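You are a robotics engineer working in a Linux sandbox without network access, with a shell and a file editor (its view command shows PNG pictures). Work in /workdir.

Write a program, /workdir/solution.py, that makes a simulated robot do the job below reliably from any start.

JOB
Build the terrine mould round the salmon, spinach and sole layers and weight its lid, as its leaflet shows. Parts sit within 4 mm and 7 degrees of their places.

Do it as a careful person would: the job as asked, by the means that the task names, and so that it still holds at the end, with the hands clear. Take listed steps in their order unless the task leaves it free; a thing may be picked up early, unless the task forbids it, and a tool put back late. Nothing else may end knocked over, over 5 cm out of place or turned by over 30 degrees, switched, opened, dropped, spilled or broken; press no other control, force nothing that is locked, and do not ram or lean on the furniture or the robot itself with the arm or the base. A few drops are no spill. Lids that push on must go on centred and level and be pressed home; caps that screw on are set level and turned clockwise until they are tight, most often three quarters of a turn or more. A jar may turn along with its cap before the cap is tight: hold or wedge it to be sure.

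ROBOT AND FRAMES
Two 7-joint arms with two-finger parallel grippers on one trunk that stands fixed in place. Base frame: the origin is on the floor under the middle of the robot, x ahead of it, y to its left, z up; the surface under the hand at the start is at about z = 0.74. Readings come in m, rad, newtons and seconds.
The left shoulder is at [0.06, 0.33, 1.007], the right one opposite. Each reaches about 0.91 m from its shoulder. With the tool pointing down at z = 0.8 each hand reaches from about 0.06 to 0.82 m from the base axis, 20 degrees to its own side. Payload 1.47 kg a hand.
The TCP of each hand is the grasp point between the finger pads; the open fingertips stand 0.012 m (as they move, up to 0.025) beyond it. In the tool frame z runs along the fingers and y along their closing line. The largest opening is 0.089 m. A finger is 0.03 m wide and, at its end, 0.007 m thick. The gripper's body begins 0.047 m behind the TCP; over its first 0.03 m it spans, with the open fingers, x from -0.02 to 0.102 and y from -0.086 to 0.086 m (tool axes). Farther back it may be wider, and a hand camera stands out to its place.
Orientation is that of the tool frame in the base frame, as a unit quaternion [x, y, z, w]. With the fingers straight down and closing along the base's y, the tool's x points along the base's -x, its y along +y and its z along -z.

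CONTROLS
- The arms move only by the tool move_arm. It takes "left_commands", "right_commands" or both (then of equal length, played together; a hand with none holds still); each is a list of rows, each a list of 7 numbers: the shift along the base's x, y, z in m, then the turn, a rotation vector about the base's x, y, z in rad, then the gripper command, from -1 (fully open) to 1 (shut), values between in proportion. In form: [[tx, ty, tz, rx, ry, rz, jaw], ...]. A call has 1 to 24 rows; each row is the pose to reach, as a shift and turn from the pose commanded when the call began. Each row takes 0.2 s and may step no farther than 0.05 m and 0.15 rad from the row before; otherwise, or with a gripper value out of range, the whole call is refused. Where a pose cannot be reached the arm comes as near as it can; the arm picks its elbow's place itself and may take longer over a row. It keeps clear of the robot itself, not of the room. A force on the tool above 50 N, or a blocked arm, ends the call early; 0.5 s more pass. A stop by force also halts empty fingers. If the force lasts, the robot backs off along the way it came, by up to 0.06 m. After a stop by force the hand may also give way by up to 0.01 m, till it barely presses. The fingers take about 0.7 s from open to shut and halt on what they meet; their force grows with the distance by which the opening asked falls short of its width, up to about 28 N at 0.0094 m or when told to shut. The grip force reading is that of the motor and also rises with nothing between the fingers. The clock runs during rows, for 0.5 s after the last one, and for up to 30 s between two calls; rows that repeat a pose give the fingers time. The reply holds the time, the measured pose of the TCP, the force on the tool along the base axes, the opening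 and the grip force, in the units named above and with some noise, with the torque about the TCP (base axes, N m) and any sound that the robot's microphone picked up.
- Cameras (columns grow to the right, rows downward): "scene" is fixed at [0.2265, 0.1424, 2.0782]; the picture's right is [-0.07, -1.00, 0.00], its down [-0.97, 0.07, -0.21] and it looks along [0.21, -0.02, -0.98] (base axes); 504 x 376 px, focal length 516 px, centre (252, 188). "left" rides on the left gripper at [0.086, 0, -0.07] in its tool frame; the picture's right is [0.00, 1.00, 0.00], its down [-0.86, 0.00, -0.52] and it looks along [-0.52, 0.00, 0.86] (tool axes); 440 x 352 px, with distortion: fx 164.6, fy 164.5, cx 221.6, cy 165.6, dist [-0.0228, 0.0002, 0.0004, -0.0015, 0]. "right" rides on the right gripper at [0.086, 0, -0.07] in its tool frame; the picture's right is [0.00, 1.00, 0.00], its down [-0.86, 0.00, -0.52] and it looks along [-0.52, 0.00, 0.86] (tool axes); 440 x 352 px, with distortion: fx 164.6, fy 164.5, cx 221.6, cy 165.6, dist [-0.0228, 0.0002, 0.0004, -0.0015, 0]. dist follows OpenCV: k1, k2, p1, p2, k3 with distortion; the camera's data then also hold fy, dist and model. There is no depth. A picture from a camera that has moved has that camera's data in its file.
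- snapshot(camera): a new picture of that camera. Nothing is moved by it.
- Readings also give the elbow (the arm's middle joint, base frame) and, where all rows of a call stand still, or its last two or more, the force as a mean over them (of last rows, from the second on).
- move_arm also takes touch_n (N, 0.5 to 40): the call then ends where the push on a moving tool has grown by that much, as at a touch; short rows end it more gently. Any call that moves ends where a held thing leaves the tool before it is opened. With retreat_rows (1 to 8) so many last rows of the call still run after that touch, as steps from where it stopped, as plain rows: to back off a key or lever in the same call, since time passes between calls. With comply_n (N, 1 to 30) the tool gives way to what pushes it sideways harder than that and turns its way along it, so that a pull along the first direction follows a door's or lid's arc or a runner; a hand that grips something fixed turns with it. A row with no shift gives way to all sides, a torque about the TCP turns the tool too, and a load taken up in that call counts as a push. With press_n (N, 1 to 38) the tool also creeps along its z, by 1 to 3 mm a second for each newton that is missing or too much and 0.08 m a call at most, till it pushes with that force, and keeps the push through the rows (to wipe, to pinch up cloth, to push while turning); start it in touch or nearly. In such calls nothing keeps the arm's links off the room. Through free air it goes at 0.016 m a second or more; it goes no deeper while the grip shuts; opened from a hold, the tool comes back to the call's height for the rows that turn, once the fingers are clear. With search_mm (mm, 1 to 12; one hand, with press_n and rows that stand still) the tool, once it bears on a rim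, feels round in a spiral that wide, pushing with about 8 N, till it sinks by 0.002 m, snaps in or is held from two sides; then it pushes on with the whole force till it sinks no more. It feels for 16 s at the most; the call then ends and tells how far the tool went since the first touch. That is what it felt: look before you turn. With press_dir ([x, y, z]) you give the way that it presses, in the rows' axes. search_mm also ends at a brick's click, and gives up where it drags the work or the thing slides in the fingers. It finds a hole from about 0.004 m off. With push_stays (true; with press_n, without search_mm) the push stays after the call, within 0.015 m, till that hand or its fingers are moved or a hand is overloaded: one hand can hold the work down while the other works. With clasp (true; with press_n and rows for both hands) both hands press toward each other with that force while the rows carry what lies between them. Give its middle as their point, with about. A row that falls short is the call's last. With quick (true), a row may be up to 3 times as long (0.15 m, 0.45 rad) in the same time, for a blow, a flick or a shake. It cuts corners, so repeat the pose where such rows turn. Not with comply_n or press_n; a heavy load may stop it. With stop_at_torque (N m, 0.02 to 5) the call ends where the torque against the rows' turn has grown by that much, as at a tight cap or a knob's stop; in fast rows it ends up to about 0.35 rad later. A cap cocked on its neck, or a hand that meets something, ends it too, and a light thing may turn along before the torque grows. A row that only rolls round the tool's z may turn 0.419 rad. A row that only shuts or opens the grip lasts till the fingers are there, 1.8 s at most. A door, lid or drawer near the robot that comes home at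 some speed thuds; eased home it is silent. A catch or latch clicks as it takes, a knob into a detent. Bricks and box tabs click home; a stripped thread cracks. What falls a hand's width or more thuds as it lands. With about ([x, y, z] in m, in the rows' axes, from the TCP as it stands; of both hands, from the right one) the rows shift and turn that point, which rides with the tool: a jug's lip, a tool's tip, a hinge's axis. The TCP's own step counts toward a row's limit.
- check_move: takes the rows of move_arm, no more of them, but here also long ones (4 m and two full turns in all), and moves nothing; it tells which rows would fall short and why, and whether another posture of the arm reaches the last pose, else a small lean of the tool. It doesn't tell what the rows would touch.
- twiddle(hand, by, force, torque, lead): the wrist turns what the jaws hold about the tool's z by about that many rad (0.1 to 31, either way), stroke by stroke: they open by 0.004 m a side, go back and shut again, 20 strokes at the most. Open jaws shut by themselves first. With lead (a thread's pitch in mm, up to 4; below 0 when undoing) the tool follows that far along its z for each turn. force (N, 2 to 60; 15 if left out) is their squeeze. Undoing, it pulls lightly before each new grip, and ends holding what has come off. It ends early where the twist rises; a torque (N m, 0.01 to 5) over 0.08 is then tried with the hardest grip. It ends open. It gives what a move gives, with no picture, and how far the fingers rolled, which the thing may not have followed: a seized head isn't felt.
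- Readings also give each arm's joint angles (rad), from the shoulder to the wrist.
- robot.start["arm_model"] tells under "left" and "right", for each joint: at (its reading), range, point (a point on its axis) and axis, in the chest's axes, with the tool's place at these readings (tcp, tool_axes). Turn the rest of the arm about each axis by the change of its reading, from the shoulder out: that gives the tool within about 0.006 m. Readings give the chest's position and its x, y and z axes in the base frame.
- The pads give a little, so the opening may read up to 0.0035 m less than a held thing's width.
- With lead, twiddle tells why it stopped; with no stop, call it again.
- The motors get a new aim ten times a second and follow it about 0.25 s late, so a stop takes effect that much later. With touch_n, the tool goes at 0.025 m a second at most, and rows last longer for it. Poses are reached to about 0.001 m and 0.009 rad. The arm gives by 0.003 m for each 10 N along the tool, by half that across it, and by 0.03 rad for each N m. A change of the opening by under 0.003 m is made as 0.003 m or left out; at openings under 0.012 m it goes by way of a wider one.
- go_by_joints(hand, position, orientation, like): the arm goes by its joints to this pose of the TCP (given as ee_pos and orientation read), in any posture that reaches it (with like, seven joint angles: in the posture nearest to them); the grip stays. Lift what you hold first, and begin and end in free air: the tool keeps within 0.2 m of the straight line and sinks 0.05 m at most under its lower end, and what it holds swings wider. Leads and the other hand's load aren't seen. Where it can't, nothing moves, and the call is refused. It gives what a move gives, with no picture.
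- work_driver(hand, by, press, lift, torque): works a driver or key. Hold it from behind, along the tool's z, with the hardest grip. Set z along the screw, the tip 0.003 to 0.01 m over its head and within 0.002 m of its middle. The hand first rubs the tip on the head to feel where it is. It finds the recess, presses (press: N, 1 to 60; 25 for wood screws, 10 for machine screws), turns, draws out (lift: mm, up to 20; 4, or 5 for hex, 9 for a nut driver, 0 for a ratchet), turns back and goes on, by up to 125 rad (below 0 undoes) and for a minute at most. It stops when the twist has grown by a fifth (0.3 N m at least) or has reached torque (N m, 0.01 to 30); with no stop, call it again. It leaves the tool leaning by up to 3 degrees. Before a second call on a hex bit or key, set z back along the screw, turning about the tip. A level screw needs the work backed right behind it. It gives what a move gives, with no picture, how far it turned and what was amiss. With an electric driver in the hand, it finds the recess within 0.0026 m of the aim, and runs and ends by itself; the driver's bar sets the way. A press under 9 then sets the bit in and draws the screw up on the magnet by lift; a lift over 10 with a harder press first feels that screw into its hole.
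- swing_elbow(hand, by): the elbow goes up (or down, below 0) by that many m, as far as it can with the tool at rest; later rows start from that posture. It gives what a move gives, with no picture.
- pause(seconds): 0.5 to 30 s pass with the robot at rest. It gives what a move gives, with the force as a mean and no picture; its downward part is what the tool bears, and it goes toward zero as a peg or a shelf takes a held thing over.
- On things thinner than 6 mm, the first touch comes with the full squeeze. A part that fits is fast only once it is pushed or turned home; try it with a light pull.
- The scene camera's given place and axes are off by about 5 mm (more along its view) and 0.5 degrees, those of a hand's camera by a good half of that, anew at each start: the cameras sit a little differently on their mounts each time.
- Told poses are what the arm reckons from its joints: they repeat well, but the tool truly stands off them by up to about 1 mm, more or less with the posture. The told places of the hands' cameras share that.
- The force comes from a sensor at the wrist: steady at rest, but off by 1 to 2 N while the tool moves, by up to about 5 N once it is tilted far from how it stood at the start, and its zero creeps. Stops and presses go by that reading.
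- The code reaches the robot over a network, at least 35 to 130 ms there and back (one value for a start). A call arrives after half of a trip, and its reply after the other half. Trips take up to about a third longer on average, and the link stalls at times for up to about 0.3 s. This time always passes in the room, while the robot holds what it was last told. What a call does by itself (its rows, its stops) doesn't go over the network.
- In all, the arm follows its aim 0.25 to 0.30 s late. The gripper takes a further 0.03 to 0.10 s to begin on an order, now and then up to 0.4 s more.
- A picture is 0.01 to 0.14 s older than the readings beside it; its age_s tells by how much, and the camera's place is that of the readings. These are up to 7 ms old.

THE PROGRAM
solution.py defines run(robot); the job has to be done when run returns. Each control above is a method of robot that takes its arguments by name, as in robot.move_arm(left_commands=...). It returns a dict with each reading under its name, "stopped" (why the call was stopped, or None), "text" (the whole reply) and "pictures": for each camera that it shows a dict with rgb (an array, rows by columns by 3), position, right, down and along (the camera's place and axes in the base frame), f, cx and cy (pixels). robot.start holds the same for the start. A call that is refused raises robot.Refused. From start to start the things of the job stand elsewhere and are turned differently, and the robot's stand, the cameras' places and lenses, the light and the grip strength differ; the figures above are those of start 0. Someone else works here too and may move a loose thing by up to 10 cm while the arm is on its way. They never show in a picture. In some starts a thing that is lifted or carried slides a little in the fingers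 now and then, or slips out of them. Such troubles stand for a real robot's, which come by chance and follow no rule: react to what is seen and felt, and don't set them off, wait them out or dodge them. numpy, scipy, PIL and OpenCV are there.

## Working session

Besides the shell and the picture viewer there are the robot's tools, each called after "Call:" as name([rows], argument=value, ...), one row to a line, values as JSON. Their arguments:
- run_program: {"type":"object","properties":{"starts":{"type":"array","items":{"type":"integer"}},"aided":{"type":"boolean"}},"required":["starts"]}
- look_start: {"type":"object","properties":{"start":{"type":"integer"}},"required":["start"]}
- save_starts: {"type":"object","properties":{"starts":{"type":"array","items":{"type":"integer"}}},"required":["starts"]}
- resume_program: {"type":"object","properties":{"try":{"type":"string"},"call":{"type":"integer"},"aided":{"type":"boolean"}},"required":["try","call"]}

Start 0 reads:
clock: 0.0
left_ee_pos: [0.4683, 0.2735, 0.9845]
left_orientation: [-0.001, 1.0, 0.002, 0.0]
left_contact_force: [0.0, 0.0, 0.0]
left_moment: [0.0, 0.0, 0.0]
left_grip_width: 0.0888
left_gripper_force: 0.0
left_joint angles: [1.372, -0.476, -1.07, 2.183, -0.445, 1.234, -2.632]
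left_elbow: [0.0831, 0.449, 1.2789]
right_ee_pos: [0.4466, -0.121, 1.0235]
right_orientation: [0.0, 1.0, 0.0, 0.0]
right_contact_force: [0.0, 0.0, 0.0]
right_moment: [0.0, 0.0, 0.0]
right_grip_width: 0.0888
right_gripper_force: 0.1
right_joint angles: [0.74, -0.134, -0.23, 2.021, -0.031, 1.251, -2.62]
right_elbow: [0.077, -0.3311, 1.3038]
chest position: [-0.0002, -0.0002, 1.0071]
chest axes: [[1.0, 0.0, 0.0], [0.0, 1.0, 0.0], [0.0, 0.0, 1.0]]
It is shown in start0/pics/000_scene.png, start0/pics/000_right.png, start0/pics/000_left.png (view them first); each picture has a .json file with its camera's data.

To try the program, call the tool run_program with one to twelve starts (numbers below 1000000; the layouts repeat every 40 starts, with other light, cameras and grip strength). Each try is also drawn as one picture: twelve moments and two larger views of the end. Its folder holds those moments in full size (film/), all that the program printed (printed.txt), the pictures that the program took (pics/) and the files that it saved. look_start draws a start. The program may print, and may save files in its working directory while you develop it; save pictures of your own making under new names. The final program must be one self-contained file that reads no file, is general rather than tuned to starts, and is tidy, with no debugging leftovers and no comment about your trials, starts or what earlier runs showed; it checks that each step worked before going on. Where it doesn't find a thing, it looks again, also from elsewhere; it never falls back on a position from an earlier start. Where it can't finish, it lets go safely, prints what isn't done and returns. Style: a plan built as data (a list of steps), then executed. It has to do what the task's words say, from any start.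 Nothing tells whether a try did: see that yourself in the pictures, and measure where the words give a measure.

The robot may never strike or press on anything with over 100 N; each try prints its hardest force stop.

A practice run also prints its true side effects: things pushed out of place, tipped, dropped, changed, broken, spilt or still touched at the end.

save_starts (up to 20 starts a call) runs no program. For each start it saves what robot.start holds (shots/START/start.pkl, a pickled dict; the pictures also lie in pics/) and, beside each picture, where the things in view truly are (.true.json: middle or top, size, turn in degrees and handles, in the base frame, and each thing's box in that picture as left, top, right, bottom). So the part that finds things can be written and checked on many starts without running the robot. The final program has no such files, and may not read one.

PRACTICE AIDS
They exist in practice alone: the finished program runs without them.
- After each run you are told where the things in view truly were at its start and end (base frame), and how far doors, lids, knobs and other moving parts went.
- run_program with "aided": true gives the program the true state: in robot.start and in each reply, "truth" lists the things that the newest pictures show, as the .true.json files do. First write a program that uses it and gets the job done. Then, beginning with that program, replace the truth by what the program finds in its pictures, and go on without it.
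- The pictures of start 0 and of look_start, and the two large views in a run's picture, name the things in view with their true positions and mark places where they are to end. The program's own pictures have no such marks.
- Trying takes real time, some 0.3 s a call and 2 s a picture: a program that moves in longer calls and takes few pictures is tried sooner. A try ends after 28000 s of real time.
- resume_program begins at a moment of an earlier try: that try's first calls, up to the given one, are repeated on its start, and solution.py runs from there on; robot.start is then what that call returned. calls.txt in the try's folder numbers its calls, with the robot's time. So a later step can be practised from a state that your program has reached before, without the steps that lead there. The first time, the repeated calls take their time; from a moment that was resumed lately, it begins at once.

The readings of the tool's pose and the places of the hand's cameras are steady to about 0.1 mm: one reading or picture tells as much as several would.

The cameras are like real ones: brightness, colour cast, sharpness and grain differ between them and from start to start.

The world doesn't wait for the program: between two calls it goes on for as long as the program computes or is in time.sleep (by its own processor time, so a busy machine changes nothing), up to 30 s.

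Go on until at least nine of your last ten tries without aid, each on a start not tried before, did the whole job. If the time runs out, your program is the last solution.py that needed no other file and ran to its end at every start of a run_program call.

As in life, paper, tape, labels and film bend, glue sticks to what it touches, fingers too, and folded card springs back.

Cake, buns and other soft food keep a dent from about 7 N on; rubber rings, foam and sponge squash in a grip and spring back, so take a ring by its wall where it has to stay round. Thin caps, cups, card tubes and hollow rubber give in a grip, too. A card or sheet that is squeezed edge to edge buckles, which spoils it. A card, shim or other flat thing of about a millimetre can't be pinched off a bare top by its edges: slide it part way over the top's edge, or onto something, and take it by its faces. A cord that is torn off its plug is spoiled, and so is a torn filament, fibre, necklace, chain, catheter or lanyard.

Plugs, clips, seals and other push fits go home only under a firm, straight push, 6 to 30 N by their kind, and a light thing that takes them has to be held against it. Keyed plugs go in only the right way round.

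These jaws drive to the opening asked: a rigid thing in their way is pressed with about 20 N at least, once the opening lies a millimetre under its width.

```bash
cd /workdir; ls -laR . | head -50; cat start0/pics/*.json; nproc; python3 -c "import cv2, scipy, numpy; print(cv2.__version__, scipy.__version__, numpy.__version__)"
```

```text
.:
total 16
drwxr-xr-x  4 agent agent 4096 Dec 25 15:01 .
drwxr-xr-x 22 root  root  4096 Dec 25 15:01 ..
drwxr-xr-x  2 agent agent 4096 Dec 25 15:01 pics
drwxr-xr-x  3 agent agent 4096 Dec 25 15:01 start0

./pics:
total 8
drwxr-xr-x 2 agent agent 4096 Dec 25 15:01 .
drwxr-xr-x 4 agent agent 4096 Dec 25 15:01 ..

./start0:
total 12
drwxr-xr-x 3 agent agent 4096 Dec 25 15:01 .
drwxr-xr-x 4 agent agent 4096 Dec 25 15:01 ..
drwxr-xr-x 2 agent agent 4096 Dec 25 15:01 pics

./start0/pics:
total 804
drwxr-xr-x 2 agent agent   4096 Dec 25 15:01 .
drwxr-xr-x 3 agent agent   4096 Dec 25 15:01 ..
-rw-r--r-- 1 agent agent    272 Jan  1  1970 000_left.json
-rw-r--r-- 1 agent agent 244615 Jan  1  1970 000_left.png
-rw-r--r-- 1 agent agent    276 Jan  1  1970 000_right.json
-rw-r--r-- 1 agent agent 256827 Jan  1  1970 000_right.png
-rw-r--r-- 1 agent agent    199 Jan  1  1970 000_scene.json
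-rw-r--r-- 1 agent agent 298013 Jan  1  1970 000_scene.png
{"position": [0.3824, 0.2741, 1.0543], "right": [-0.0009, 1.0, 0.0041], "down": [0.8554, -0.0013, 0.518], "along": [0.518, 0.004, -0.8554], "f": 164.6, "cx": 221.6, "cy": 165.6, "fy": 164.5, "dist": [-0.0228, 0.0002, 0.0004, -0.0015, 0], "model": "radial", "age_s": 0.052}{"position": [0.3606, -0.1202, 1.0935], "right": [0.0007, 1.0, 0.0001], "down": [0.8554, -0.0007, 0.5179], "along": [0.5179, -0.0003, -0.8554], "f": 164.6, "cx": 221.6, "cy": 165.6, "fy": 164.5, "dist": [-0.0228, 0.0002, 0.0004, -0.0015, 0], "model": "radial", "age_s": 0.037}{"position": [0.2265, 0.1424, 2.0782], "right": [-0.0738, -0.9973, 0.0], "down": [-0.9741, 0.0721, -0.2142], "along": [0.2136, -0.0158, -0.9768], "f": 516.5, "cx": 252.0, "cy": 188.0, "age_s": 0.076}2
4.12.0 1.16.1 2.3.5
```

View /workdir/start0/pics/000_scene.png

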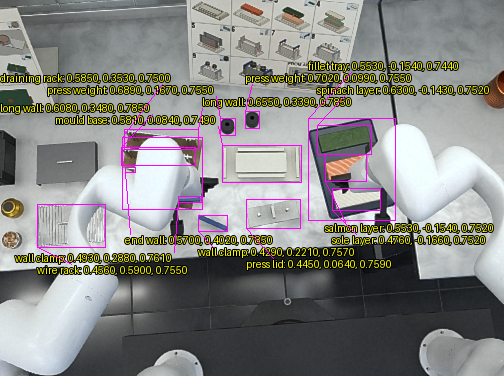

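View /workdir/start0/pics/000_right.png

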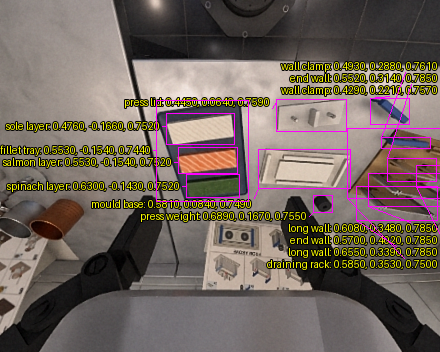

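View /workdir/start0/pics/000_left.png

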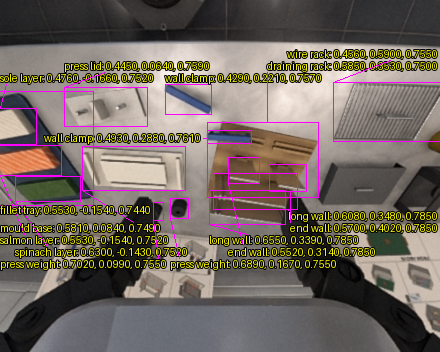

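Call:
save_starts(starts=[0,1,2,3,4,5,6,7,8,9,10,11,12,13,14,15,16,17,18,19])

```text
shots/0: start.pkl, pics/000_scene.true.json, pics/000_right.true.json, pics/000_left.true.json
shots/1: start.pkl, pics/000_scene.true.json, pics/000_right.true.json, pics/000_left.true.json
shots/2: start.pkl, pics/000_scene.true.json, pics/000_right.true.json, pics/000_left.true.json
shots/3: start.pkl, pics/000_scene.true.json, pics/000_right.true.json, pics/000_left.true.json
shots/4: start.pkl, pics/000_scene.true.json, pics/000_right.true.json, pics/000_left.true.json
shots/5: start.pkl, pics/000_scene.true.json, pics/000_right.true.json, pics/000_left.true.json
shots/6: start.pkl, pics/000_scene.true.json, pics/000_right.true.json, pics/000_left.true.json
shots/7: start.pkl, pics/000_scene.true.json, pics/000_right.true.json, pics/000_left.true.json
shots/8: start.pkl, pics/000_scene.true.json, pics/000_right.true.json, pics/000_left.true.json
shots/9: start.pkl, pics/000_scene.true.json, pics/000_right.true.json, pics/000_left.true.json
shots/10: start.pkl, pics/000_scene.true.json, pics/000_right.true.json, pics/000_left.true.json
shots/11: start.pkl, pics/000_scene.true.json, pics/000_right.true.json, pics/000_left.true.json
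shots/12: start.pkl, pics/000_scene.true.json, pics/000_right.true.json, pics/000_left.true.json
shots/13: start.pkl, pics/000_scene.true.json, pics/000_right.true.json, pics/000_left.true.json
shots/14: start.pkl, pics/000_scene.true.json, pics/000_right.true.json, pics/000_left.true.json
shots/15: start.pkl, pics/000_scene.true.json, pics/000_right.true.json, pics/000_left.true.json
shots/16: start.pkl, pics/000_scene.true.json, pics/000_right.true.json, pics/000_left.true.json
shots/17: start.pkl, pics/000_scene.true.json, pics/000_right.true.json, pics/000_left.true.json
shots/18: start.pkl, pics/000_scene.true.json, pics/000_right.true.json, pics/000_left.true.json
shots/19: start.pkl, pics/000_scene.true.json, pics/000_right.true.json, pics/000_left.true.json
```

Call:
look_start(start=1)

```text
clock: 0.0
left_ee_pos: [0.3881, 0.0499, 1.0876]
left_orientation: [0.001, 1.0, 0.0, 0.001]
left_contact_force: [0.0, 0.0, 0.0]
left_moment: [0.0, 0.0, 0.0]
left_grip_width: 0.0888
left_gripper_force: 0.0
left_joint angles: [0.705, -0.159, 0.002, 1.868, 0.0, 1.433, -2.436]
left_elbow: [0.0641, 0.3262, 1.3051]
right_ee_pos: [0.4245, -0.2479, 1.0075]
right_orientation: [0.0, 1.0, 0.0, 0.0]
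right_contact_force: [0.0, 0.0, 0.0]
right_moment: [0.0, 0.0, 0.0]
right_grip_width: 0.0888
right_gripper_force: 0.1
right_joint angles: [1.196, -0.538, -0.806, 2.255, -0.394, 1.299, -2.564]
right_elbow: [0.052, -0.4549, 1.2769]
chest position: [-0.0002, 0.0001, 1.0068]
chest axes: [[1.0, -0.0002, 0.0], [0.0002, 1.0, 0.0], [0.0, 0.0, 1.0]]
pictures: runs/002_start1/pics/000_scene.png, runs/002_start1/pics/000_right.png, runs/002_start1/pics/000_left.png
```

```bash
cd /workdir; ls shots/0 shots/0/pics; cat shots/0/pics/000_scene.true.json; echo; python3 -c "
import pickle
d=pickle.load(open('shots/0/start.pkl','rb'))
for k,v in d.items():
    if k=='pictures':
        for c,p in v.items(): print(c,{a:(b if a!='rgb' else b.shape) for a,b in p.items()})
    else: print(k,':',v)
"
```

```text
shots/0:
pics
start.pkl

shots/0/pics:
000_left.json
000_left.png
000_left.true.json
000_right.json
000_right.png
000_right.true.json
000_scene.json
000_scene.png
000_scene.true.json
{"time_s": 0.0, "things": [{"name": "mould base", "centre": [0.581, 0.084, 0.749], "size": [0.21, 0.1, 0.018], "yaw": -94.0, "tilt": 0, "foot_top_z": [0.74, 0.758], "box": [222, 145, 301, 182]}, {"name": "long wall", "centre": [0.608, 0.348, 0.785], "size": [0.182, 0.012, 0.074], "yaw": -102.0, "tilt": 0, "foot_top_z": [0.748, 0.822], "box": [121, 147, 195, 165]}, {"name": "end wall", "centre": [0.57, 0.402, 0.785], "size": [0.052, 0.004, 0.074], "yaw": -102.0, "tilt": 0, "foot_top_z": [0.748, 0.822], "box": [125, 167, 135, 172]}, {"name": "wall clamp", "centre": [0.429, 0.221, 0.757], "size": [0.012, 0.078, 0.034], "yaw": -28.0, "tilt": 0, "foot_top_z": [0.74, 0.774], "box": [198, 215, 227, 231]}, {"name": "long wall", "centre": [0.655, 0.339, 0.785], "size": [0.182, 0.012, 0.074], "yaw": -102.0, "tilt":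 0, "foot_top_z": [0.748, 0.822], "box": [124, 129, 198, 149]}, {"name": "end wall", "centre": [0.552, 0.314, 0.785], "size": [0.052, 0.004, 0.074], "yaw": -102.0, "tilt": 0, "foot_top_z": [0.748, 0.822]}, {"name": "wall clamp", "centre": [0.493, 0.288, 0.761], "size": [0.012, 0.078, 0.034], "yaw": 179.0, "tilt": 6, "foot_top_z": [0.74, 0.783], "box": [178, 196, 201, 202]}, {"name": "salmon layer", "centre": [0.553, -0.154, 0.752], "size": [0.136, 0.048, 0.017], "yaw": -82.0, "tilt": 0, "foot_top_z": [0.744, 0.761], "box": [325, 154, 366, 181]}, {"name": "spinach layer", "centre": [0.63, -0.143, 0.752], "size": [0.136, 0.048, 0.017], "yaw": -82.0, "tilt": 0, "foot_top_z": [0.744, 0.761], "box": [317, 125, 371, 154]}, {"name": "sole layer", "centre": [0.476, -0.166, 0.752], "size": [0.136, 0.048, 0.017], "yaw": -82.0, "tilt": 0, "foot_top_z": [0.744, 0.761], "box": [332, 188, 380, 210]}, {"name": "press lid", "centre": [0.445, 0.064, 0.759], "size": [0.133, 0.05, 0.038], "yaw": -83.0, "tilt": 0, "foot_top_z": [0.74, 0.778], "box": [246, 199, 300, 228]}, {"name": "press weight", "centre": [0.689, 0.167, 0.755], "size": [0.038, 0.038, 0.03], "yaw": -133.0, "tilt": 0, "foot_top_z": [0.74, 0.77], "box": [220, 118, 235, 135]}, {"name": "press weight", "centre": [0.702, 0.099, 0.755], "size": [0.038, 0.038, 0.03], "yaw": 13.0, "tilt": 0, "foot_top_z": [0.74, 0.77], "box": [245, 111, 259, 128]}, {"name": "draining rack", "centre": [0.585, 0.353, 0.75], "size": [0.2, 0.19, 0.02], "yaw": -102.0, "tilt": 0, "foot_top_z": [0.74, 0.76], "box": [122, 137, 202, 209]}, {"name": "fillet tray", "centre": [0.553, -0.154, 0.744], "size": [0.18, 0.25, 0.009], "yaw": -82.0, "tilt": 0, "foot_top_z": [0.74, 0.749], "box": [308, 118, 395, 220]}, {"name": "wire rack", "centre": [0.456, 0.59, 0.755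], "size": [0.174, 0.106, 0.03], "yaw": -90.0, "tilt": 0, "foot_top_z": [0.74, 0.77], "box": [37, 204, 105, 247]}]}
stopped : None
text : clock: 0.0
left_ee_pos: [0.4683, 0.2735, 0.9845]
left_orientation: [-0.001, 1.0, 0.002, 0.0]
left_contact_force: [0.0, 0.0, 0.0]
left_moment: [0.0, 0.0, 0.0]
left_grip_width: 0.0888
left_gripper_force: 0.0
left_joint angles: [1.372, -0.476, -1.07, 2.183, -0.445, 1.234, -2.632]
left_elbow: [0.0831, 0.449, 1.2789]
right_ee_pos: [0.4466, -0.121, 1.0235]
right_orientation: [0.0, 1.0, 0.0, 0.0]
right_contact_force: [0.0, 0.0, 0.0]
right_moment: [0.0, 0.0, 0.0]
right_grip_width: 0.0888
right_gripper_force: 0.1
right_joint angles: [0.74, -0.134, -0.23, 2.021, -0.031, 1.251, -2.62]
right_elbow: [0.077, -0.3311, 1.3038]
chest position: [-0.0002, -0.0002, 1.0071]
chest axes: [[1.0, 0.0, 0.0], [0.0, 1.0, 0.0], [0.0, 0.0, 1.0]]
clock : 0.0
left_ee_pos : [0.4683, 0.2735, 0.9845]
left_orientation : [-0.001, 1.0, 0.002, 0.0]
left_contact_force : [0.0, 0.0, 0.0]
left_moment : [0.0, 0.0, 0.0]
left_grip_width : 0.0888
left_gripper_force : 0.0
left_joint angles : [1.372, -0.476, -1.07, 2.183, -0.445, 1.234, -2.632]
left_elbow : [0.0831, 0.449, 1.2789]
right_ee_pos : [0.4466, -0.121, 1.0235]
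right_orientation : [0.0, 1.0, 0.0, 0.0]
right_contact_force : [0.0, 0.0, 0.0]
right_moment : [0.0, 0.0, 0.0]
right_grip_width : 0.0888
right_gripper_force : 0.1
right_joint angles : [0.74, -0.134, -0.23, 2.021, -0.031, 1.251, -2.62]
right_elbow : [0.077, -0.3311, 1.3038]
chest position : [-0.0002, -0.0002, 1.0071]
chest axes : [[1.0, 0.0, 0.0], [0.0, 1.0, 0.0], [0.0, 0.0, 1.0]]
scene {'position': array([0.2265, 0.1424, 2.0782]), 'right': array([-0.0738, -0.9973,  0.    ]), 'down': array([-0.9741,  0.0721, -0.2142]), 'along': array([ 0.2136, -0.0158, -0.9768]), 'f': 516.5, 'cx': 252.0, 'cy': 188.0, 'age_s': 0.076, 'rgb': (376, 504, 3)}
right {'position': array([ 0.3606, -0.1202,  1.0935]), 'right': array([7.e-04, 1.e+00, 1.e-04]), 'down': array([ 8.554e-01, -7.000e-04,  5.179e-01]), 'along': array([ 5.179e-01, -3.000e-04, -8.554e-01]), 'f': 164.6, 'cx': 221.6, 'cy': 165.6, 'fy': 164.5, 'dist': array([-0.0228,  0.0002,  0.0004, -0.0015,  0.    ]), 'model': 'radial', 'age_s': 0.037, 'rgb': (352, 440, 3)}
left {'position': array([0.3824, 0.2741, 1.0543]), 'right': array([-9.0e-04,  1.0e+00,  4.1e-03]), 'down': array([ 0.8554, -0.0013,  0.518 ]), 'along': array([ 0.518 ,  0.004 , -0.8554]), 'f': 164.6, 'cx': 221.6, 'cy': 165.6, 'fy': 164.5, 'dist': array([-0.0228,  0.0002,  0.0004, -0.0015,  0.    ]), 'model': 'radial', 'age_s': 0.052, 'rgb': (352, 440, 3)}
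arm_model : {'left': {'at': [1.37148, -0.47578, -1.07058, 2.18393, -0.44436, 1.23447, -2.63213], 'range': [[-3.05433, 3.05433], [-2.02458, 2.05949], [-3.05433, 3.05433], [-0.05236, 3.15905], [-3.05433, 3.05433], [-1.65806, 3.10669], [-3.05433, 3.05433]], 'point': [[0.06, 0.33, 0.0], [0.06, 0.33, 0.0], [0.0334, 0.4615, 0.2605], [0.083, 0.4487, 0.272], [0.4018, 0.3094, 0.2245], [0.4018, 0.3094, 0.2245], [0.4682, 0.2729, 0.1273]], 'axis': [[0.0, 0.0, -1.0], [0.9802, 0.198, 0.0], [0.0907, -0.449, -0.8889], [0.3157, 0.8596, -0.4019], [-0.8247, 0.458, 0.3319], [0.4867, 0.8735, 0.0039], [-0.0002, -0.0044, 1.0]], 'slides': [False, False, False, False, False, False, False], 'tcp': [0.4683, 0.2735, -0.0225], 'tool_axes': [[-1.0, -0.0011, -0.0002], [-0.0011, 1.0, 0.0044], [0.0002, 0.0044, -1.0]]}, 'right': {'at': [0.74054, -0.13404, -0.23038, 2.02057, -0.03176, 1.25158, -2.61922], 'range': [[-3.05433, 3.05433], [-2.02458, 2.05949], [-3.05433, 3.05433], [-0.05236, 3.15905], [-3.05433, 3.05433], [-1.65806, 3.10669], [-3.05433, 3.05433]], 'point': [[0.06, -0.33, 0.0], [0.06, -0.33, 0.0], [0.0311, -0.3564, 0.2904], [0.0766, -0.3311, 0.2972], [0.3807, -0.1589, 0.2633], [0.3807, -0.1589, 0.2633], [0.4466, -0.1209, 0.1663]], 'axis': [[0.0, 0.0, 1.0], [-0.6747, 0.7381, 0.0], [-0.0986, -0.0901, 0.991], [-0.4899, 0.8713, 0.0305], [0.823, 0.4737, -0.3137], [-0.4988, 0.8667, 0.0003], [0.0, 0.0004, -1.0]], 'slides': [False, False, False, False, False, False, False], 'tcp': [0.4466, -0.1209, 0.0165], 'tool_axes': [[-1.0, 0.0002, 0.0], [0.0002, 1.0, 0.0004], [0.0, 0.0004, -1.0]]}}
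```

```bash
cd /workdir; mkdir -p v; python3 -c "
import cv2
for c in ['scene','left','right']:
    im=cv2.imread(f'shots/0/pics/000_{c}.png'); cv2.imwrite(f'v/s0_{c}.png',cv2.resize(im,None,fx=3,fy=3,interpolation=cv2.INTER_CUBIC))
"
```

```text
(no output)
```

View /workdir/v/s0_scene.png

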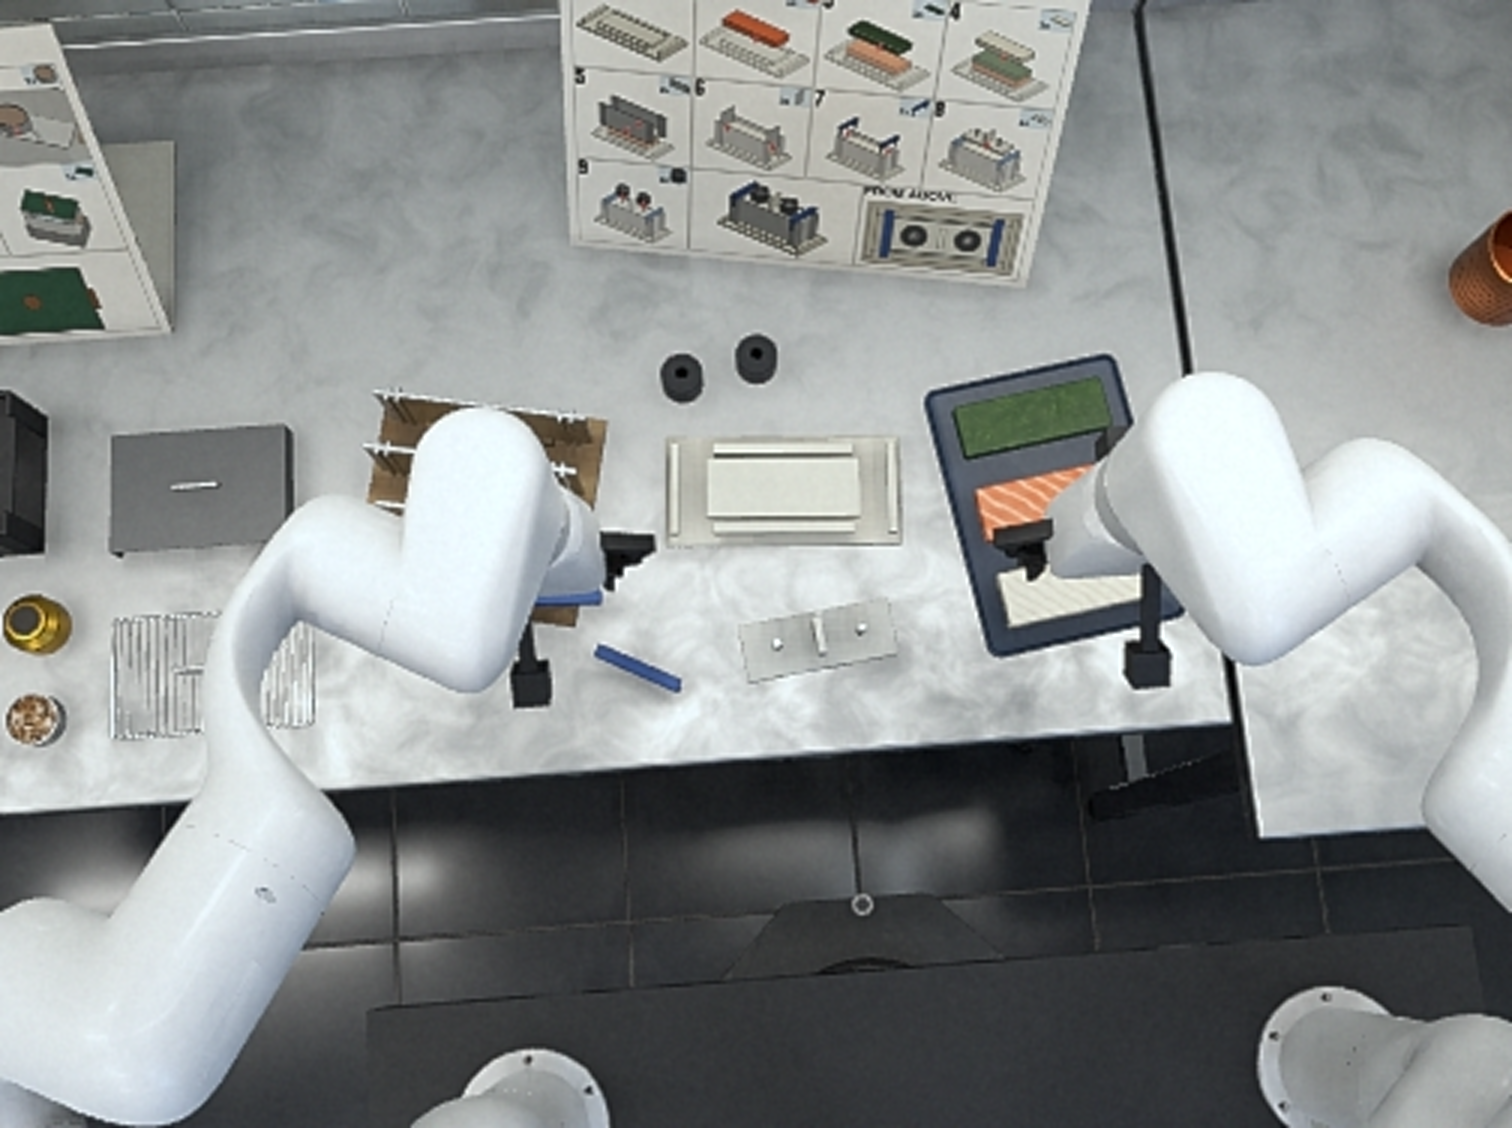

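```bash
cd /workdir; python3 -c "
import cv2, numpy as np
for k,rng in enumerate([range(0,6),range(6,12),range(12,18)]):
    ims=[cv2.resize(cv2.imread(f'shots/{i}/pics/000_scene.png')[:300],None,fx=1.6,fy=1.6,interpolation=cv2.INTER_CUBIC) for i in rng]
    cv2.imwrite(f'v/m{k}.png',np.vstack([np.hstack(ims[j:j+2]) for j in (0,2,4)]))
"
```

```text
(no output)
```

View /workdir/v/m0.png

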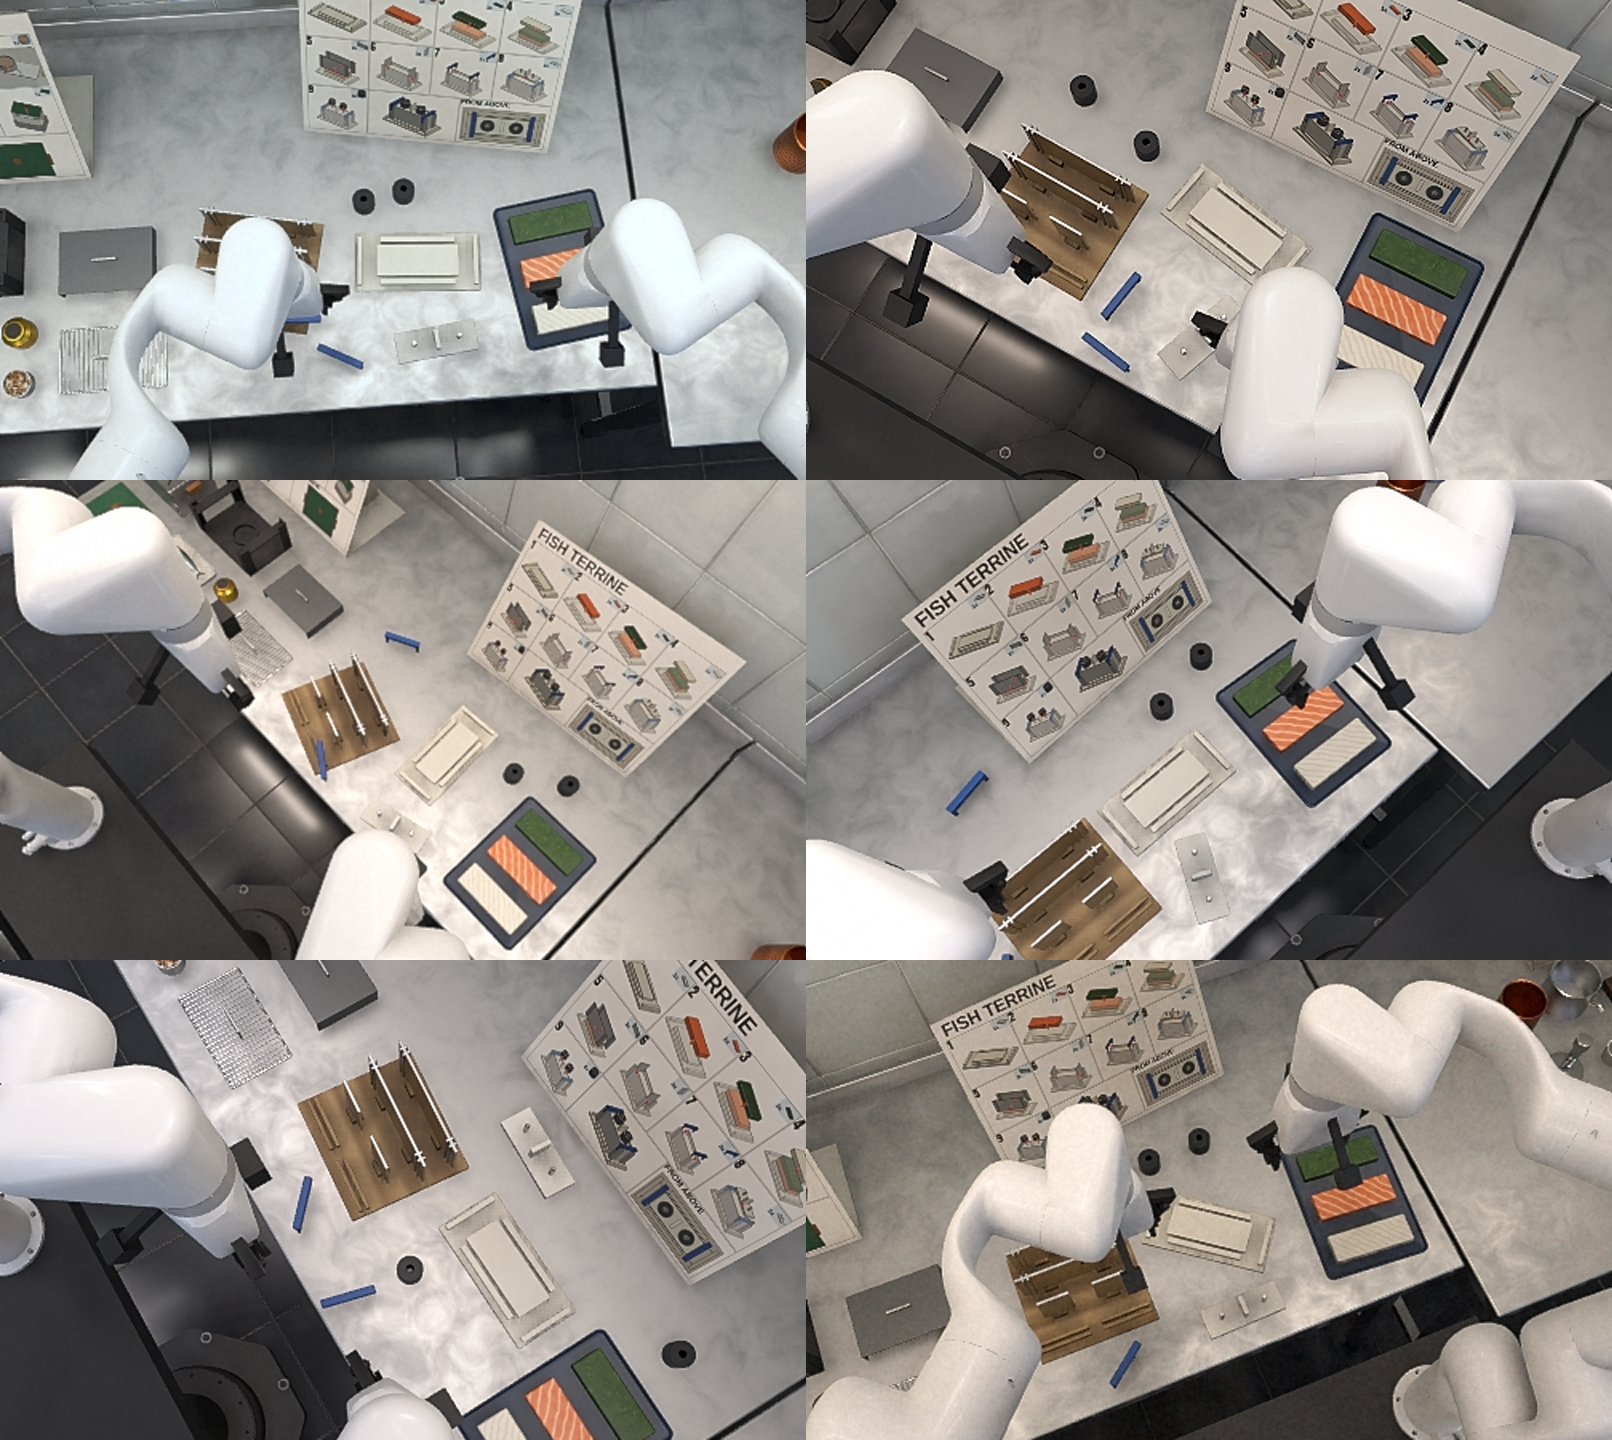

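View /workdir/v/m1.png

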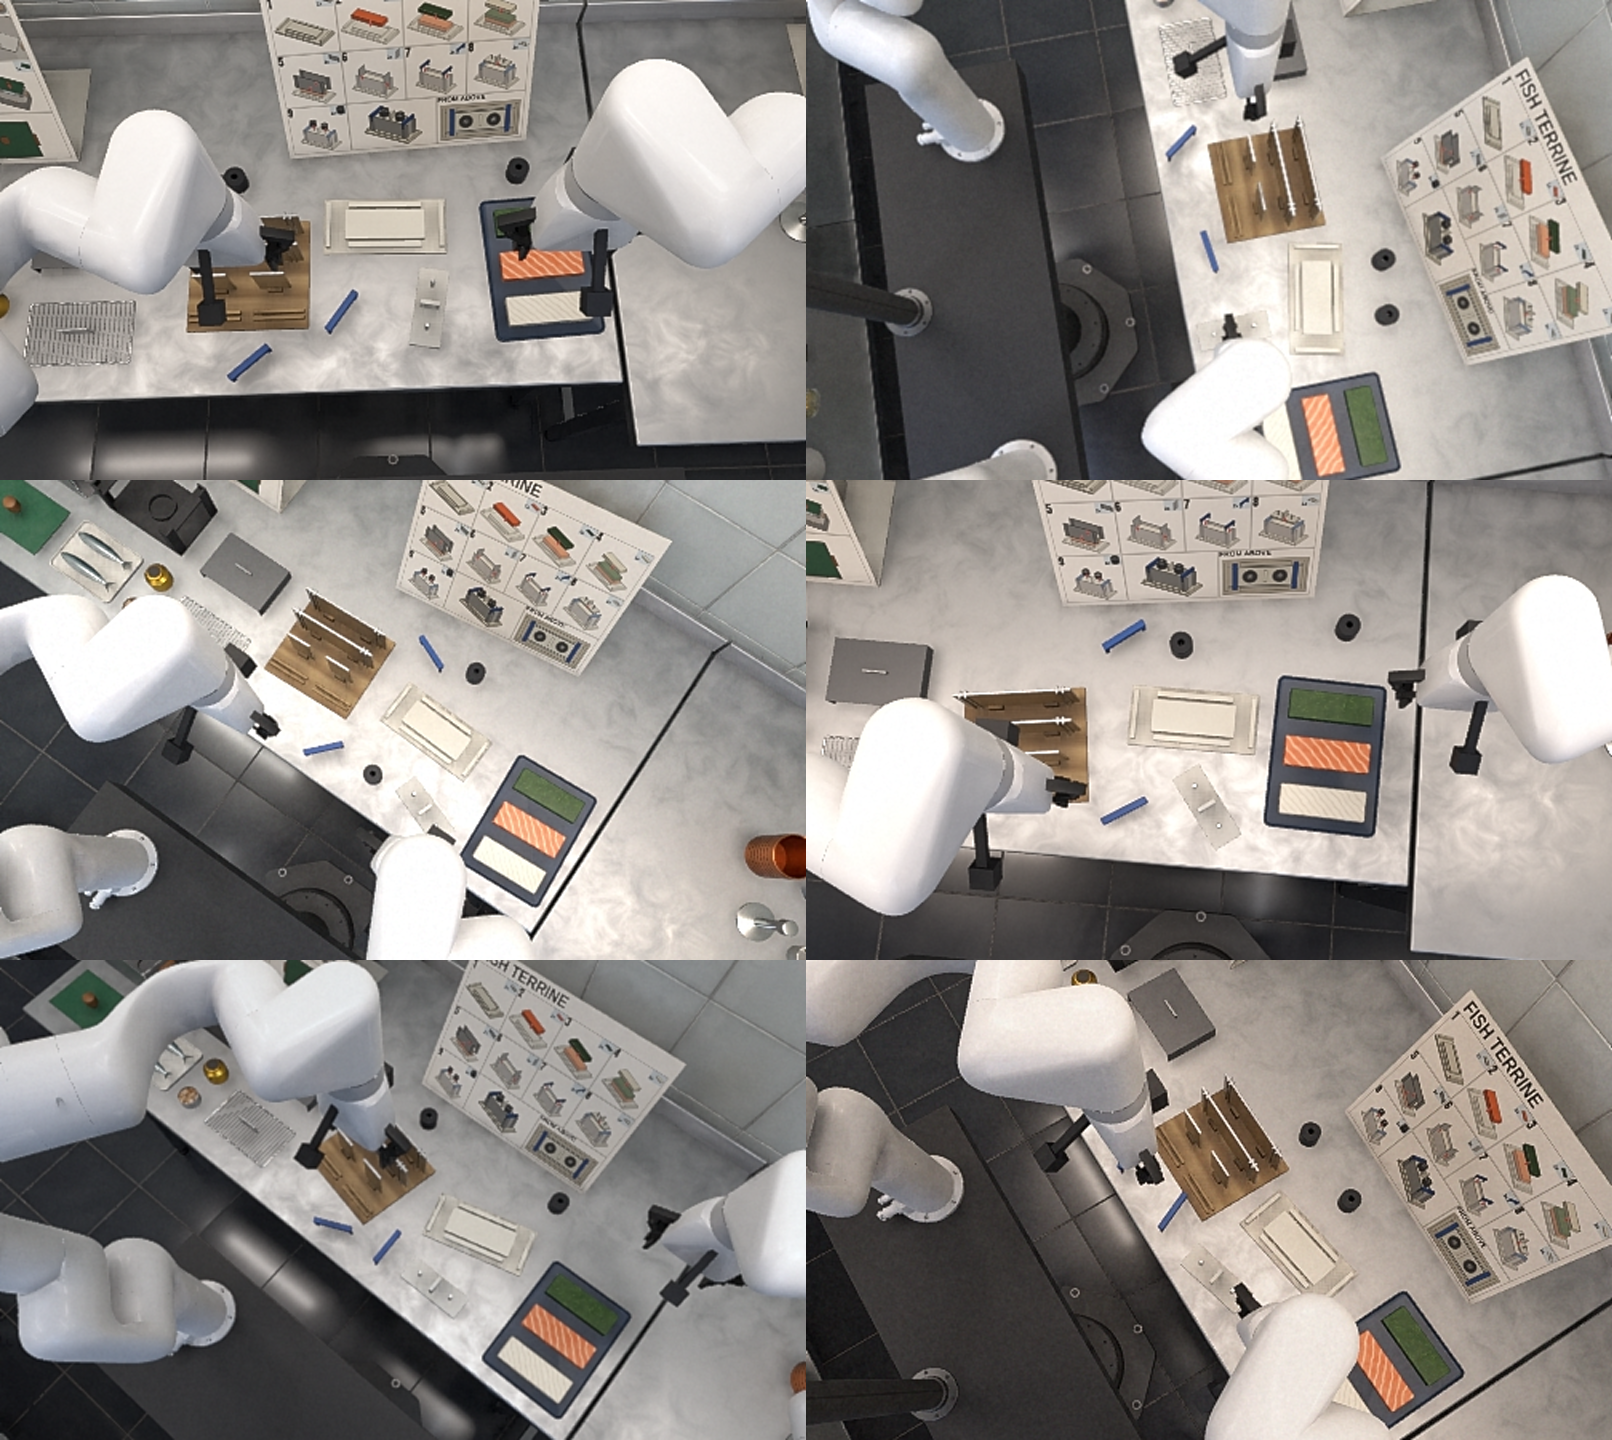

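View /workdir/v/m2.png

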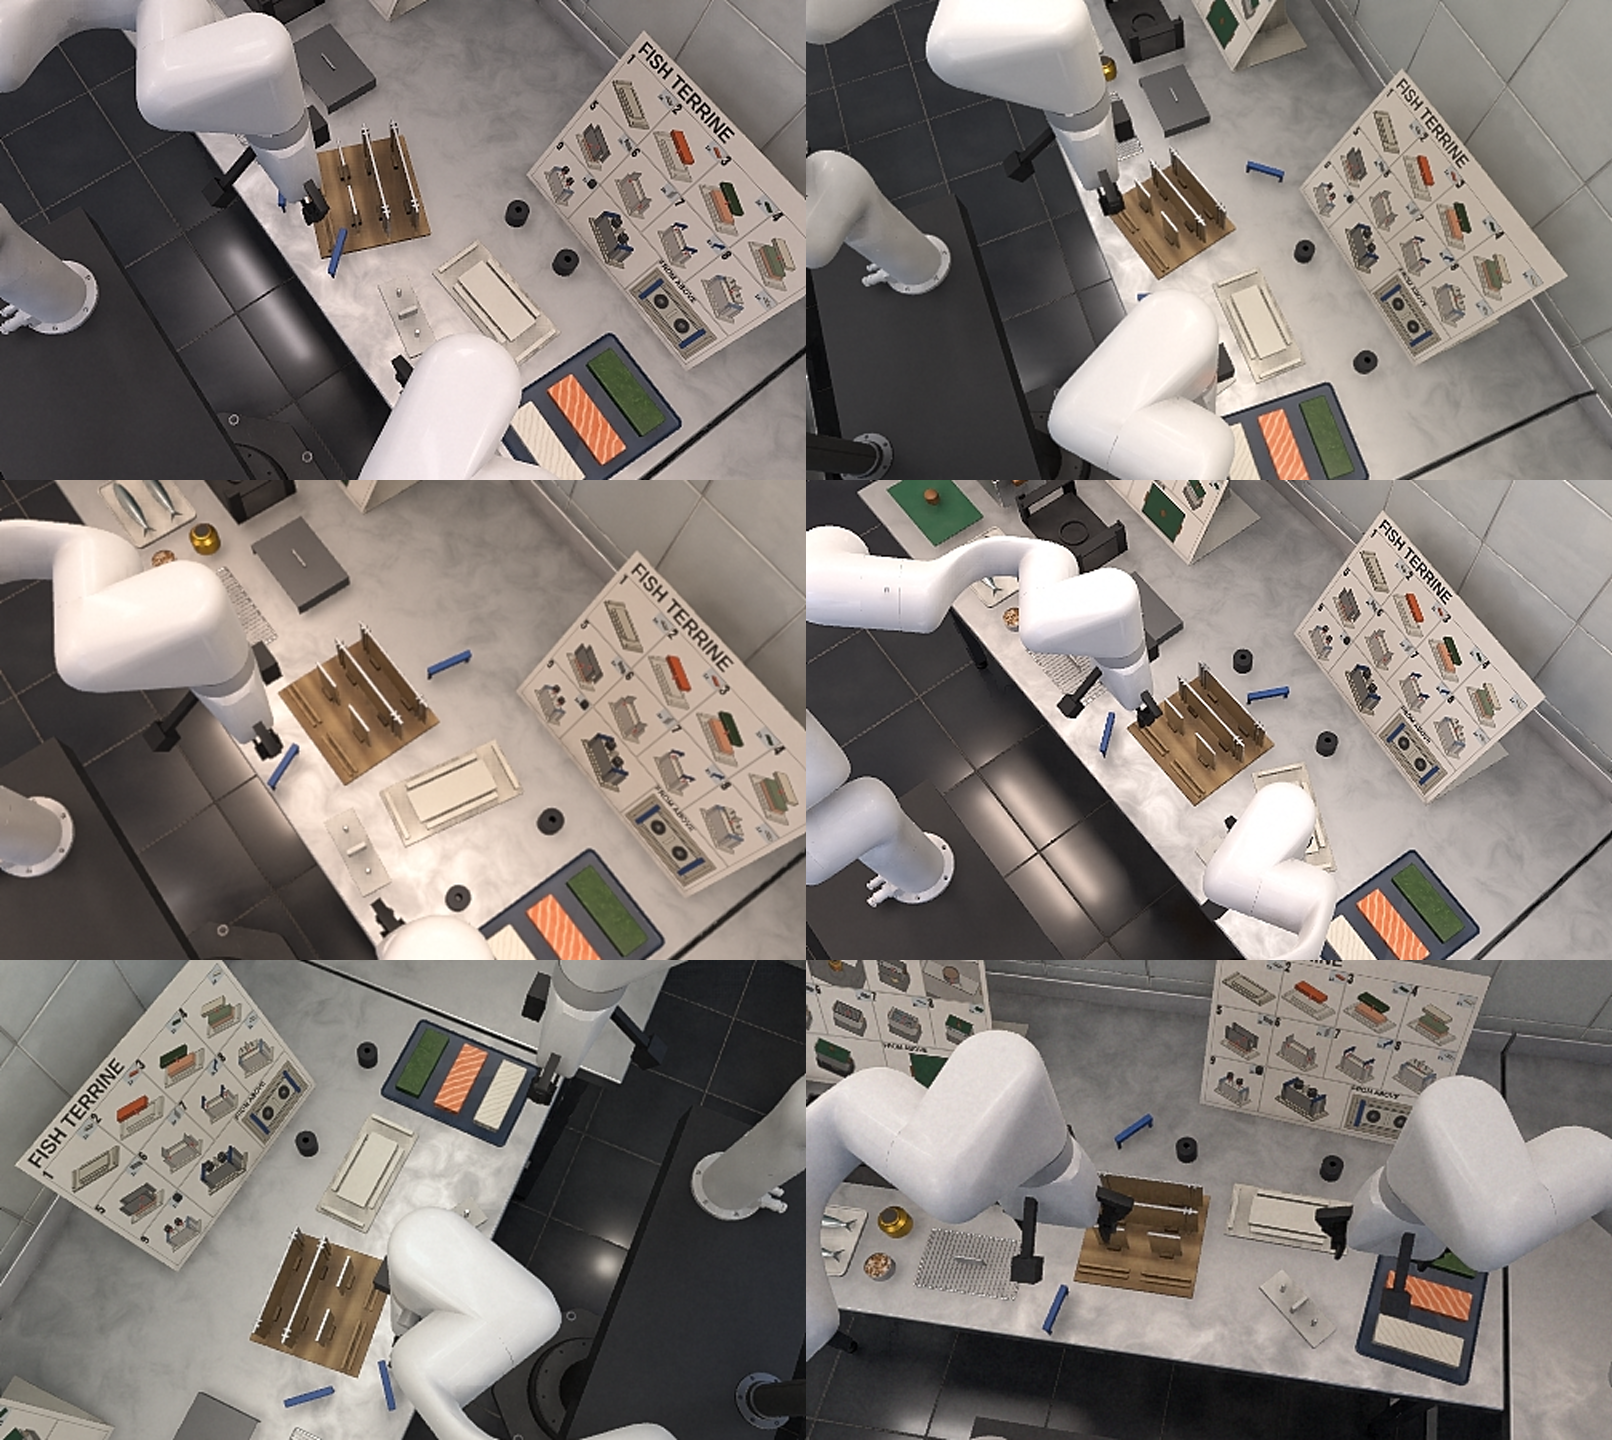

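Call:
save_starts(starts=[20,21,22,23,24,25,26,27,28,29,30,31,32,33,34,35,36,37,38,39])

```text
shots/20: start.pkl, pics/000_scene.true.json, pics/000_right.true.json, pics/000_left.true.json
shots/21: start.pkl, pics/000_scene.true.json, pics/000_right.true.json, pics/000_left.true.json
shots/22: start.pkl, pics/000_scene.true.json, pics/000_right.true.json, pics/000_left.true.json
shots/23: start.pkl, pics/000_scene.true.json, pics/000_right.true.json, pics/000_left.true.json
shots/24: start.pkl, pics/000_scene.true.json, pics/000_right.true.json, pics/000_left.true.json
shots/25: start.pkl, pics/000_scene.true.json, pics/000_right.true.json, pics/000_left.true.json
shots/26: start.pkl, pics/000_scene.true.json, pics/000_right.true.json, pics/000_left.true.json
shots/27: start.pkl, pics/000_scene.true.json, pics/000_right.true.json, pics/000_left.true.json
shots/28: start.pkl, pics/000_scene.true.json, pics/000_right.true.json, pics/000_left.true.json
shots/29: start.pkl, pics/000_scene.true.json, pics/000_right.true.json, pics/000_left.true.json
shots/30: start.pkl, pics/000_scene.true.json, pics/000_right.true.json, pics/000_left.true.json
shots/31: start.pkl, pics/000_scene.true.json, pics/000_right.true.json, pics/000_left.true.json
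shots/32: start.pkl, pics/000_scene.true.json, pics/000_right.true.json, pics/000_left.true.json
shots/33: start.pkl, pics/000_scene.true.json, pics/000_right.true.json, pics/000_left.true.json
shots/34: start.pkl, pics/000_scene.true.json, pics/000_right.true.json, pics/000_left.true.json
shots/35: start.pkl, pics/000_scene.true.json, pics/000_right.true.json, pics/000_left.true.json
shots/36: start.pkl, pics/000_scene.true.json, pics/000_right.true.json, pics/000_left.true.json
shots/37: start.pkl, pics/000_scene.true.json, pics/000_right.true.json, pics/000_left.true.json
shots/38: start.pkl, pics/000_scene.true.json, pics/000_right.true.json, pics/000_left.true.json
shots/39: start.pkl, pics/000_scene.true.json, pics/000_right.true.json, pics/000_left.true.json
```

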